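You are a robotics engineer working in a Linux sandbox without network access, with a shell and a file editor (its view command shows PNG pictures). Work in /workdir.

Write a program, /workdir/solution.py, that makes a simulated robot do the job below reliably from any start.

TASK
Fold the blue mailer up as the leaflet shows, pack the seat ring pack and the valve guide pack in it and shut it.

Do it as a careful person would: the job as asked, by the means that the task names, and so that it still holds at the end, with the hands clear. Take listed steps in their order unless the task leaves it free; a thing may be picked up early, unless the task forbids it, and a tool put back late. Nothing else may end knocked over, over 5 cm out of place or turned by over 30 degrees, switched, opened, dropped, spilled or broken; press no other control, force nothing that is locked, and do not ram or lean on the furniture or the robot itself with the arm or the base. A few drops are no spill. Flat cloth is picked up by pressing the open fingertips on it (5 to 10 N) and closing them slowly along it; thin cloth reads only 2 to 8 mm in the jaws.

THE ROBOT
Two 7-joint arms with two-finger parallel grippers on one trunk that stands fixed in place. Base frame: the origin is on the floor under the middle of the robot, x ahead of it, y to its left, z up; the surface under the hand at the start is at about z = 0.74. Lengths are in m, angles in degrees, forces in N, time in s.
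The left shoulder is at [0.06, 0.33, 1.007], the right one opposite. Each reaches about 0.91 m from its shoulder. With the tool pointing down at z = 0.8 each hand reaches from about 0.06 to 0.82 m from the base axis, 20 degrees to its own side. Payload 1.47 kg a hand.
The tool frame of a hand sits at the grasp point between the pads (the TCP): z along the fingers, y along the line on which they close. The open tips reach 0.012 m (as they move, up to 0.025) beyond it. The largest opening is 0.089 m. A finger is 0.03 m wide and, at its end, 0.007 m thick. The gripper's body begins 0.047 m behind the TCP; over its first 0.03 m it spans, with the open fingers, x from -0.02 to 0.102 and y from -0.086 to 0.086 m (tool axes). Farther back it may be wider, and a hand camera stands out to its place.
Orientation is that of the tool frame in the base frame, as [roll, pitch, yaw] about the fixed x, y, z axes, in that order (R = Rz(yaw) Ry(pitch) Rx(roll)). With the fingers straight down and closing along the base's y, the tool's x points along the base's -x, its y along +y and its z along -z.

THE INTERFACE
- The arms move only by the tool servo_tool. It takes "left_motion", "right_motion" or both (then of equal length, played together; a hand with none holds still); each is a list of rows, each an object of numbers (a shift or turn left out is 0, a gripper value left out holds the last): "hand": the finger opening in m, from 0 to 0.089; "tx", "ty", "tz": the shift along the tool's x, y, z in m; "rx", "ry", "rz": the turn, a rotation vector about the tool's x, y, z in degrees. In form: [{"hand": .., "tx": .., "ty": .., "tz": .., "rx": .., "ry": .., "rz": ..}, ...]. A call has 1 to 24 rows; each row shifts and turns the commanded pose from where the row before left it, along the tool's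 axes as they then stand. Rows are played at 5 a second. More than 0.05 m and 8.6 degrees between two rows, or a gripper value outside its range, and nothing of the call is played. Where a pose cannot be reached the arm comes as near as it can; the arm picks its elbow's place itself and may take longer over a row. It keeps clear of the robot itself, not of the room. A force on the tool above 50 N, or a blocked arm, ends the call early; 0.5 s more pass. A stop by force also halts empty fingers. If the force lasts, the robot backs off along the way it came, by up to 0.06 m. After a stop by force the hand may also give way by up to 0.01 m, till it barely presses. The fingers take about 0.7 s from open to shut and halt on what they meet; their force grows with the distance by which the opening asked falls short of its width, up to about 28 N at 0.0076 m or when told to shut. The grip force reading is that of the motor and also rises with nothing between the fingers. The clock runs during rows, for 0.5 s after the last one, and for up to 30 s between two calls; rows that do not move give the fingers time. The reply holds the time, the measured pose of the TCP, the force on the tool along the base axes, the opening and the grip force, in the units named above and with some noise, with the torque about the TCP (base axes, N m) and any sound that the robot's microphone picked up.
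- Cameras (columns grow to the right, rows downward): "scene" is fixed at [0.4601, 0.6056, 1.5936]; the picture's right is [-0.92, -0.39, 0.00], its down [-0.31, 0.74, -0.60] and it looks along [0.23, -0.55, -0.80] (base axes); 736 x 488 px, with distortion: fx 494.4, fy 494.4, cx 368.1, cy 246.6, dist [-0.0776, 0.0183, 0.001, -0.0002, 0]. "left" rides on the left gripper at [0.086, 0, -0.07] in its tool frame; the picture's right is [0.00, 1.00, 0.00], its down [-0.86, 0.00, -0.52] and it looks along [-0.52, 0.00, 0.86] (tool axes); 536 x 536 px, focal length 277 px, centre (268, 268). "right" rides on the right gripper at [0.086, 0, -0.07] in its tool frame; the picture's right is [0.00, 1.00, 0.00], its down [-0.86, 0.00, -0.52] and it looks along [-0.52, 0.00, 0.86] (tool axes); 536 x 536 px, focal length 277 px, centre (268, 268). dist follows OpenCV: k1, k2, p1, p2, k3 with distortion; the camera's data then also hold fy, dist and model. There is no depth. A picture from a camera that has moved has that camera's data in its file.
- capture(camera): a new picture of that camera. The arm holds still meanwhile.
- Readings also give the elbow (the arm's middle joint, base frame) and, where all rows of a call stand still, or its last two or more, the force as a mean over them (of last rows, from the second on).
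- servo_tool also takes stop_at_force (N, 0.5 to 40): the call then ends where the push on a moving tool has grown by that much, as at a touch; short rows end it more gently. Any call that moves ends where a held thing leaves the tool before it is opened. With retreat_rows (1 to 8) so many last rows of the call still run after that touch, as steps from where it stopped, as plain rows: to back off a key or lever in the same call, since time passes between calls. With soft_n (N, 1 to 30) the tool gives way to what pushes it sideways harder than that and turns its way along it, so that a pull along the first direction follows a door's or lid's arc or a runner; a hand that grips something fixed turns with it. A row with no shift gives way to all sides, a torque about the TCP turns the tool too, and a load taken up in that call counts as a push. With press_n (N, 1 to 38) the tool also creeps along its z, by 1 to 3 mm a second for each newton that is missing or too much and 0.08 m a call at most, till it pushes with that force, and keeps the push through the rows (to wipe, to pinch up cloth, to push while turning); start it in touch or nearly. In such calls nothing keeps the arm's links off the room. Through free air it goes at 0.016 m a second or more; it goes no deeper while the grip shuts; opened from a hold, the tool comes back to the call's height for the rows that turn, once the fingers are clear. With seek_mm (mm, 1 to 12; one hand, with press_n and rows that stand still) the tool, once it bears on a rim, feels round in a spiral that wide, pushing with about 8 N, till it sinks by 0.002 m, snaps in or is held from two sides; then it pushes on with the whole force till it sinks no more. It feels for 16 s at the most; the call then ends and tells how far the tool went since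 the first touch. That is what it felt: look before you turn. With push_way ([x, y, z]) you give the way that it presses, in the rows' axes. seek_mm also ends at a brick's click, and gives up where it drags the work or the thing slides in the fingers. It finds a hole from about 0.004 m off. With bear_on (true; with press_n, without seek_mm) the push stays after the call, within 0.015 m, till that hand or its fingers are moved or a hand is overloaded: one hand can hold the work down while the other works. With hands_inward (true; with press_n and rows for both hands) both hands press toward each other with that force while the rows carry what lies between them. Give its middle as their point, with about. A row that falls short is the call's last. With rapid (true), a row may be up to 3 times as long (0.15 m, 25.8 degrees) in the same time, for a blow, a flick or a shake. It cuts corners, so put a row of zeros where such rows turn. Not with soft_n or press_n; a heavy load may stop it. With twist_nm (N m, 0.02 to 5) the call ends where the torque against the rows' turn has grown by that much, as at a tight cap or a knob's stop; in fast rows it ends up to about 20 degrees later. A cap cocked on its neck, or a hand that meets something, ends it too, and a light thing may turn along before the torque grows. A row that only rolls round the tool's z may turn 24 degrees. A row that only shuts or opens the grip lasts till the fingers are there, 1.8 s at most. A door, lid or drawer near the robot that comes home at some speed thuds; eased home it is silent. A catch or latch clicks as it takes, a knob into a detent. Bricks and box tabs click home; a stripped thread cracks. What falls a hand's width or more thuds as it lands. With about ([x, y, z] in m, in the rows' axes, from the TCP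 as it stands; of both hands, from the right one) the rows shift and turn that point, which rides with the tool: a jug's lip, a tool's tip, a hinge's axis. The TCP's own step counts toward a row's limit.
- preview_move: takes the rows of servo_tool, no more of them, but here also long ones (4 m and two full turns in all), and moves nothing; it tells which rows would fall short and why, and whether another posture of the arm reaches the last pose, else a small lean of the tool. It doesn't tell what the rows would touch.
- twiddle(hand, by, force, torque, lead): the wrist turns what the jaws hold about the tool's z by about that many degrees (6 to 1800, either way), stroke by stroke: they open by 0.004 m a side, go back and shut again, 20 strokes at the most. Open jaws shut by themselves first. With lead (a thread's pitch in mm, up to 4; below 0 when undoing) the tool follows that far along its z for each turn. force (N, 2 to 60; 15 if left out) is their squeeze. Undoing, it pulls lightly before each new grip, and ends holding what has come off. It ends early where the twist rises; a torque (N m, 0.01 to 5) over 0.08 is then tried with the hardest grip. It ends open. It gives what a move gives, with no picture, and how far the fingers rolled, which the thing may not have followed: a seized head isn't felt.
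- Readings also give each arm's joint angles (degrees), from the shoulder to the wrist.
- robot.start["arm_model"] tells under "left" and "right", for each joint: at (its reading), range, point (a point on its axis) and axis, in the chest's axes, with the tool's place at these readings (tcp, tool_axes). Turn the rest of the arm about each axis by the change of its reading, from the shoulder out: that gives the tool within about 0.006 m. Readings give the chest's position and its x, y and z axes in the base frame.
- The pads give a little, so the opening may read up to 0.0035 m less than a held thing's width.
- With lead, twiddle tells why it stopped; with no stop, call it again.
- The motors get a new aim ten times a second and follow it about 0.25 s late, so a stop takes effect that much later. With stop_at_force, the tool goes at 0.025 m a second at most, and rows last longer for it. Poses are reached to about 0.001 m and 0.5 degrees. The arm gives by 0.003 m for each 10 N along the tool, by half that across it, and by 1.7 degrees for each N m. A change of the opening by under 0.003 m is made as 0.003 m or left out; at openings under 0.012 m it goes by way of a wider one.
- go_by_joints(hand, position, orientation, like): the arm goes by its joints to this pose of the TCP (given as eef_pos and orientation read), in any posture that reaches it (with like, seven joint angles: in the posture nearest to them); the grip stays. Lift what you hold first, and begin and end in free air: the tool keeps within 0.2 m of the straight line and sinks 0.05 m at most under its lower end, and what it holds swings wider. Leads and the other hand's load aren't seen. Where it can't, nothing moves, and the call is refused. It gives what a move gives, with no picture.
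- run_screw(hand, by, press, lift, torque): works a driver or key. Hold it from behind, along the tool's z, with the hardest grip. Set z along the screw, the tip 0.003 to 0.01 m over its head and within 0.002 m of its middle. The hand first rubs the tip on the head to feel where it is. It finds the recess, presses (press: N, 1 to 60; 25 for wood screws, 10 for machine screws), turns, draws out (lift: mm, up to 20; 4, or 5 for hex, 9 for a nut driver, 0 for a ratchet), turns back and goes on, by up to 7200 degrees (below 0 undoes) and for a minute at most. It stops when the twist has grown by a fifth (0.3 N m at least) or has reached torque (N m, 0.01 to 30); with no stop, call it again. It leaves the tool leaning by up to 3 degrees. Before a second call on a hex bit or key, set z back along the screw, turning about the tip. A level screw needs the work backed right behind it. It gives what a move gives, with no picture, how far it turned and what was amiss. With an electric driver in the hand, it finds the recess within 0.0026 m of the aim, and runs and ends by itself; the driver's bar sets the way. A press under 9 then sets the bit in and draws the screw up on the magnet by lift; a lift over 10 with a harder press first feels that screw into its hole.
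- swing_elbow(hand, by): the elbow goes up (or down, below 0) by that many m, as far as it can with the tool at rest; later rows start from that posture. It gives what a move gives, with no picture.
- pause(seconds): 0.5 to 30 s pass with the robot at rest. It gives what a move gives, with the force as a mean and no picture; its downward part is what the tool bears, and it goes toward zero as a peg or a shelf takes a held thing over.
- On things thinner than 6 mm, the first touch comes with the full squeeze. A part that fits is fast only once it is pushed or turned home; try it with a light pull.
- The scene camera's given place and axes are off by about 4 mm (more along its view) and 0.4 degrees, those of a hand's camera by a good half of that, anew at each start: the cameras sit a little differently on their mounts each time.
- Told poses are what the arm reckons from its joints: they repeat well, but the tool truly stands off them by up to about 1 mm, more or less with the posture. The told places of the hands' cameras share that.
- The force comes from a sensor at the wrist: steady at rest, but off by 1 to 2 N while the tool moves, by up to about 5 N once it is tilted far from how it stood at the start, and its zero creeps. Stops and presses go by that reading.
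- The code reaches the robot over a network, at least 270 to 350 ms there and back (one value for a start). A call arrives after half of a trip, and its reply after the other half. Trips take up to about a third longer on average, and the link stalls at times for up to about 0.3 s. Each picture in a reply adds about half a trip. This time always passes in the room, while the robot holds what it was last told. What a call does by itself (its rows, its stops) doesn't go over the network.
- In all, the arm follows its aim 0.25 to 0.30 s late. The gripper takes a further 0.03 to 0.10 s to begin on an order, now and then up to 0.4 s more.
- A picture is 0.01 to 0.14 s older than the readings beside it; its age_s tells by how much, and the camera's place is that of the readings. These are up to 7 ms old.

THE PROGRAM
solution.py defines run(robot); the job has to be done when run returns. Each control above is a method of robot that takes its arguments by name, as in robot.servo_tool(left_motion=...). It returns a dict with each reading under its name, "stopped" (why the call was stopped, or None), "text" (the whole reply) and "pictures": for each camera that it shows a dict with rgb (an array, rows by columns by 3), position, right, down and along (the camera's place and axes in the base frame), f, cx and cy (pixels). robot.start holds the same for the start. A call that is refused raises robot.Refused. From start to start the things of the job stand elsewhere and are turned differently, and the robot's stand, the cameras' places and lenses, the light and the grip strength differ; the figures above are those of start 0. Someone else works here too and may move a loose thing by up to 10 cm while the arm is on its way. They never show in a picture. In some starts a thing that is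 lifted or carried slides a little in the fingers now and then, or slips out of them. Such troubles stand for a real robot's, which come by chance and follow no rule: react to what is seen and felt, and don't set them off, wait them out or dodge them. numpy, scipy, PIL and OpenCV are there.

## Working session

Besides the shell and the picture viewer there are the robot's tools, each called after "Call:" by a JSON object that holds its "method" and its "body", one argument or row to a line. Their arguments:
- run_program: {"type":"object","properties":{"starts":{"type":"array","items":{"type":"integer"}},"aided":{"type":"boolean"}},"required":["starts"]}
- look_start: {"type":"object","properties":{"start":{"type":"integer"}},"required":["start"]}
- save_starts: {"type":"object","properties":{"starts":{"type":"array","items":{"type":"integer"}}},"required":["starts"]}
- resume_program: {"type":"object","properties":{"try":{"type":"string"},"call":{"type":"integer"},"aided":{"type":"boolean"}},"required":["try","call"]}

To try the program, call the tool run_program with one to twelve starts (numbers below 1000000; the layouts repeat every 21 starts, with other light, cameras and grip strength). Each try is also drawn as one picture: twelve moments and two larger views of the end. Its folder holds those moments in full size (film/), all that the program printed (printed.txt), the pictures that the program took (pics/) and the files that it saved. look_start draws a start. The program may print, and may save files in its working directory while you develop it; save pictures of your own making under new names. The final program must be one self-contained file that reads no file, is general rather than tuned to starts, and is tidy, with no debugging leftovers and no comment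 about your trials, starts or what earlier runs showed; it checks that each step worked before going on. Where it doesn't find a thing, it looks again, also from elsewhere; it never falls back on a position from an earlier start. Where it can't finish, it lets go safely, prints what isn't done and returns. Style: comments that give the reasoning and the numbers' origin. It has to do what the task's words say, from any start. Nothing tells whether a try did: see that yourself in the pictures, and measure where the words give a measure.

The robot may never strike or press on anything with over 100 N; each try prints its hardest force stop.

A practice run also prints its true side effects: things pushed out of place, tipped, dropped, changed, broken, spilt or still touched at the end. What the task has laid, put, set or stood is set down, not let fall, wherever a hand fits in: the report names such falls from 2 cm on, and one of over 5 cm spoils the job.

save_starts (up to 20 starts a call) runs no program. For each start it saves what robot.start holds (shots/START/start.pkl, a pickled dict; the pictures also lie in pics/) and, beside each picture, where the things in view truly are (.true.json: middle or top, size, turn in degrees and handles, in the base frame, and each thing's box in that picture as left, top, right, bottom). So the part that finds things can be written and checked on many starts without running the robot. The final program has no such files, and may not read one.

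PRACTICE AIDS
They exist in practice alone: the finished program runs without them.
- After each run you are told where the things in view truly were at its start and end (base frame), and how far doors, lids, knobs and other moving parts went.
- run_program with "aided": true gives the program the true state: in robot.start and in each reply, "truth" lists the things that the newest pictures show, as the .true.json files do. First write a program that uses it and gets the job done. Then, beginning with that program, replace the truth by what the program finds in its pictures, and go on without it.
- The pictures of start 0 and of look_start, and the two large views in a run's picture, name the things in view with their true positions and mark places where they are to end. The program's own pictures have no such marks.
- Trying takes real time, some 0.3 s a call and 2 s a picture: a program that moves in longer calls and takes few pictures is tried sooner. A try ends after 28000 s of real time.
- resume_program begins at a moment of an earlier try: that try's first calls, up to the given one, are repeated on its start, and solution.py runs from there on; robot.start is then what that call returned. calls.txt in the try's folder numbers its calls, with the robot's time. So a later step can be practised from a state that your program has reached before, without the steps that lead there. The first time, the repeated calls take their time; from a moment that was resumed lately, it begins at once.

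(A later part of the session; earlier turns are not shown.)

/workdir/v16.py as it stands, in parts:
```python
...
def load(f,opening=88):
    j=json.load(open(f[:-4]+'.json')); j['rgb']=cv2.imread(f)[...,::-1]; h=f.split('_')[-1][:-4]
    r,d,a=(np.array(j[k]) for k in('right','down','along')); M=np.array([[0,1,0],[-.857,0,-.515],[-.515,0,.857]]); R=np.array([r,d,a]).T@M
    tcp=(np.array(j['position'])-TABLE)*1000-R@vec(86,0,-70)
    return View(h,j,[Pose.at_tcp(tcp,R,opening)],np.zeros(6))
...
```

```bash
cd /workdir; wc -c runs/052_*/printed.txt | tail -n 13; python3 - <<'EOF'
import glob,json,cv2,numpy as np
tiles=[]
for d in sorted(glob.glob('runs/052_*')):
    J=[(f,json.load(open(f))) for f in sorted(glob.glob(d+'/pics/*.json')) if 'scene' not in f and 'true' not in f]
    down=[(f,j) for f,j in J if abs(j['right'][1])>0.97 and 1.07<j['position'][2]<1.12 and abs(j['position'][1])<0.12]
    f,j=down[-1]; P=np.array(j['position']); box=np.array([0.556,P[1],0.77])
    def crop(f,j,half):
        A=np.array([j['right'],j['down'],j['along']]); s=A@(box-np.array(j['position'])); c=j['f']*s[:2]/s[2]+(j['cx'],j['cy']); h=int(half*j['f']/s[2])
        im=cv2.copyMakeBorder(cv2.imread(f[:-4]+'png'),300,300,300,300,0); x,y=(c+300).astype(int)
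        return cv2.resize(im[y-h:y+h,x-h:x+h],(240,240),interpolation=cv2.INTER_CUBIC),s[2]
    a,_=crop(f,j,0.115)
    b=min((crop(f,j,0.125) for f,j in J[-2:]),key=lambda t:t[1])[0]
    t=np.hstack([a,b]); cv2.putText(t,d[-3:],(4,18),0,0.6,(255,255,255),2); tiles.append(t)
cv2.imwrite('pics/a.png',np.vstack([np.hstack(tiles[i:i+3]) for i in range(0,12,3)]))
EOF
```

```text
0 runs/052_start112/printed.txt
0 runs/052_start113/printed.txt
0 runs/052_start114/printed.txt
0 runs/052_start115/printed.txt
0 runs/052_start116/printed.txt
0 runs/052_start117/printed.txt
0 runs/052_start118/printed.txt
0 runs/052_start119/printed.txt
0 runs/052_start120/printed.txt
0 runs/052_start121/printed.txt
0 runs/052_start128/printed.txt
0 runs/052_start130/printed.txt
0 total
```

View /workdir/pics/a.png

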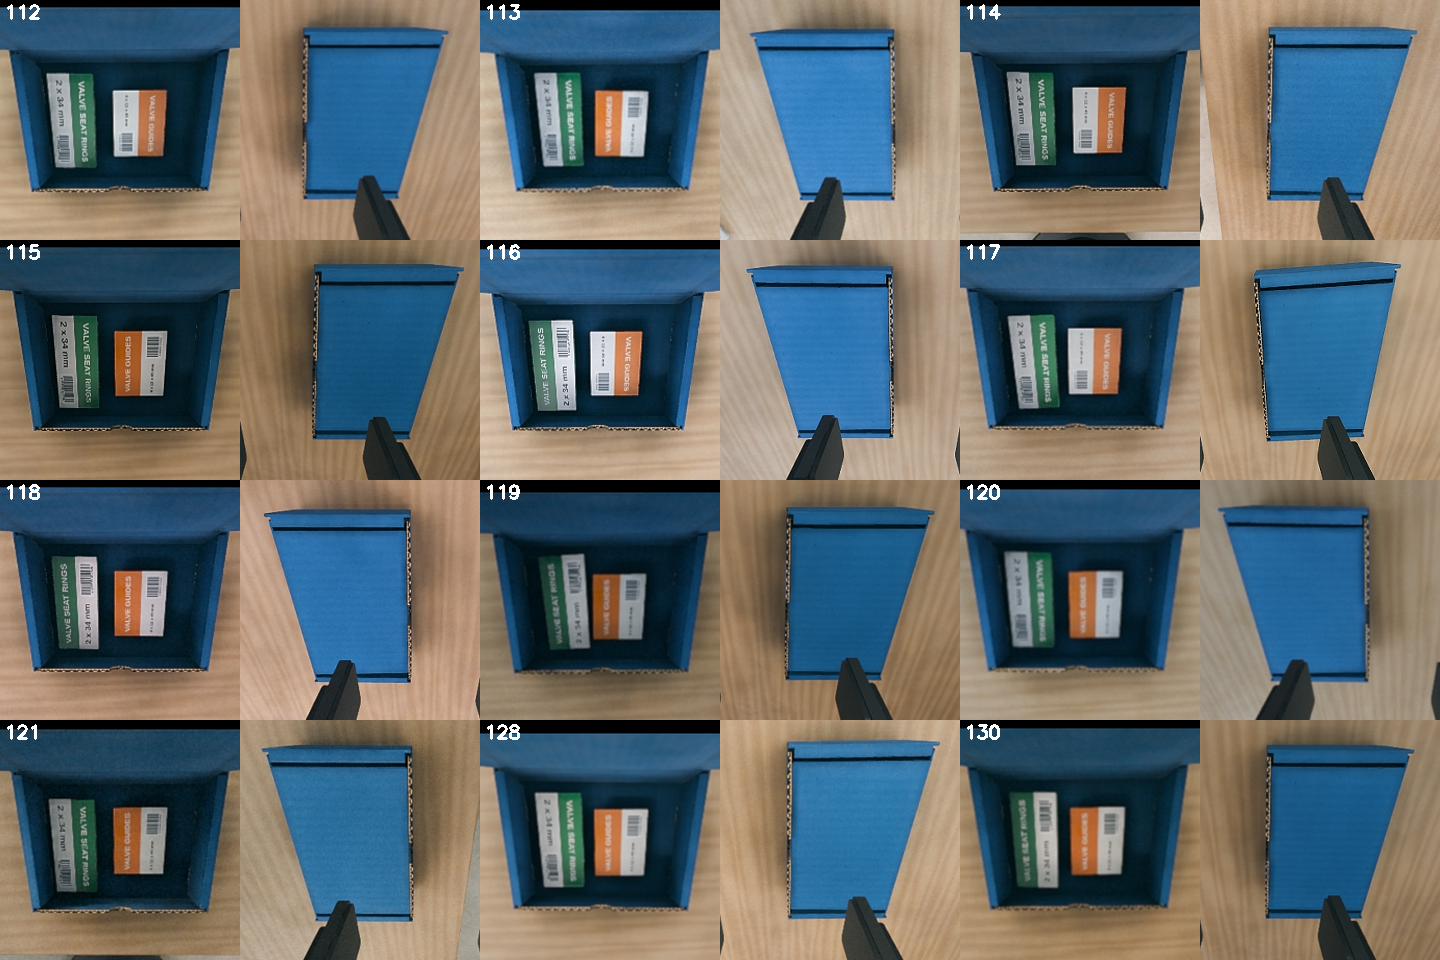

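```bash
cd /workdir; cmp solution.py final_v2.py && echo "solution is the tested build"; python3 - <<'EOF'
import glob,json,cv2,numpy as np,re
rows=[]
for d in sorted(glob.glob('runs/052_*')):
    J=[(f,json.load(open(f))) for f in sorted(glob.glob(d+'/pics/*.json')) if 'scene' not in f and 'true' not in f]
    C=[l.split() for l in open(d+'/calls.txt')]; C=[c for c in C if c and c[0].isdigit()]
    pauses=[int(c[0]) for c in C if c[-1]=='pause']
    caps=[int(c[0]) for c in C if c[-1]=='capture']; J=J[2:]
    lo=[i for i,(f,j) in enumerate(J) if caps[i]>pauses[5] and caps[i]<pauses[6] and abs(j['right'][1])>0.97 and 1.07<j['position'][2]<1.12 and abs(j['position'][1])<0.12]
    print(d[-3:],'pauses',pauses[0],np.diff(pauses).tolist(),'rest',len(C)-pauses[-1],'looks into tray',len(lo))
    if len(lo)!=5:
        ims=[cv2.resize(cv2.imread(J[i][0][:-4]+'png'),(230,230),interpolation=cv2.INTER_AREA) for i in range(lo[0],lo[-1]+1) if i in lo or J[i][1]['position'][2]<0.95]
        ims=(ims+[ims[0]*0]*12)[:12]; cv2.putText(ims[0],d[-3:],(4,18),0,0.6,(255,255,255),2); rows+=[np.hstack(ims[:6]),np.hstack(ims[6:])]
if rows: cv2.imwrite('pics/a.png',np.vstack(rows))
EOF
```

```text
solution is the tested build
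112 pauses 77 [18, 24, 13, 25, 13, 183, 21, 21] rest 39 looks into tray 6
113 pauses 104 [18, 24, 13, 25, 13, 171, 21, 21] rest 39 looks into tray 5
114 pauses 78 [18, 24, 13, 25, 13, 171, 21, 21] rest 39 looks into tray 5
115 pauses 77 [18, 24, 13, 25, 13, 171, 21, 21] rest 39 looks into tray 5
116 pauses 77 [18, 24, 13, 25, 13, 171, 21, 21] rest 39 looks into tray 5
117 pauses 84 [18, 24, 13, 25, 13, 213, 21, 21] rest 39 looks into tray 7
118 pauses 71 [18, 24, 13, 25, 13, 171, 21, 21] rest 39 looks into tray 5
119 pauses 78 [18, 24, 13, 25, 13, 234, 21, 21] rest 40 looks into tray 9
120 pauses 77 [18, 24, 13, 25, 13, 171, 21, 21] rest 39 looks into tray 5
121 pauses 89 [18, 24, 13, 25, 13, 171, 21, 21] rest 39 looks into tray 5
128 pauses 83 [18, 24, 13, 25, 13, 171, 21, 21] rest 39 looks into tray 5
130 pauses 83 [18, 24, 13, 25, 13, 172, 21, 21] rest 39 looks into tray 5
```

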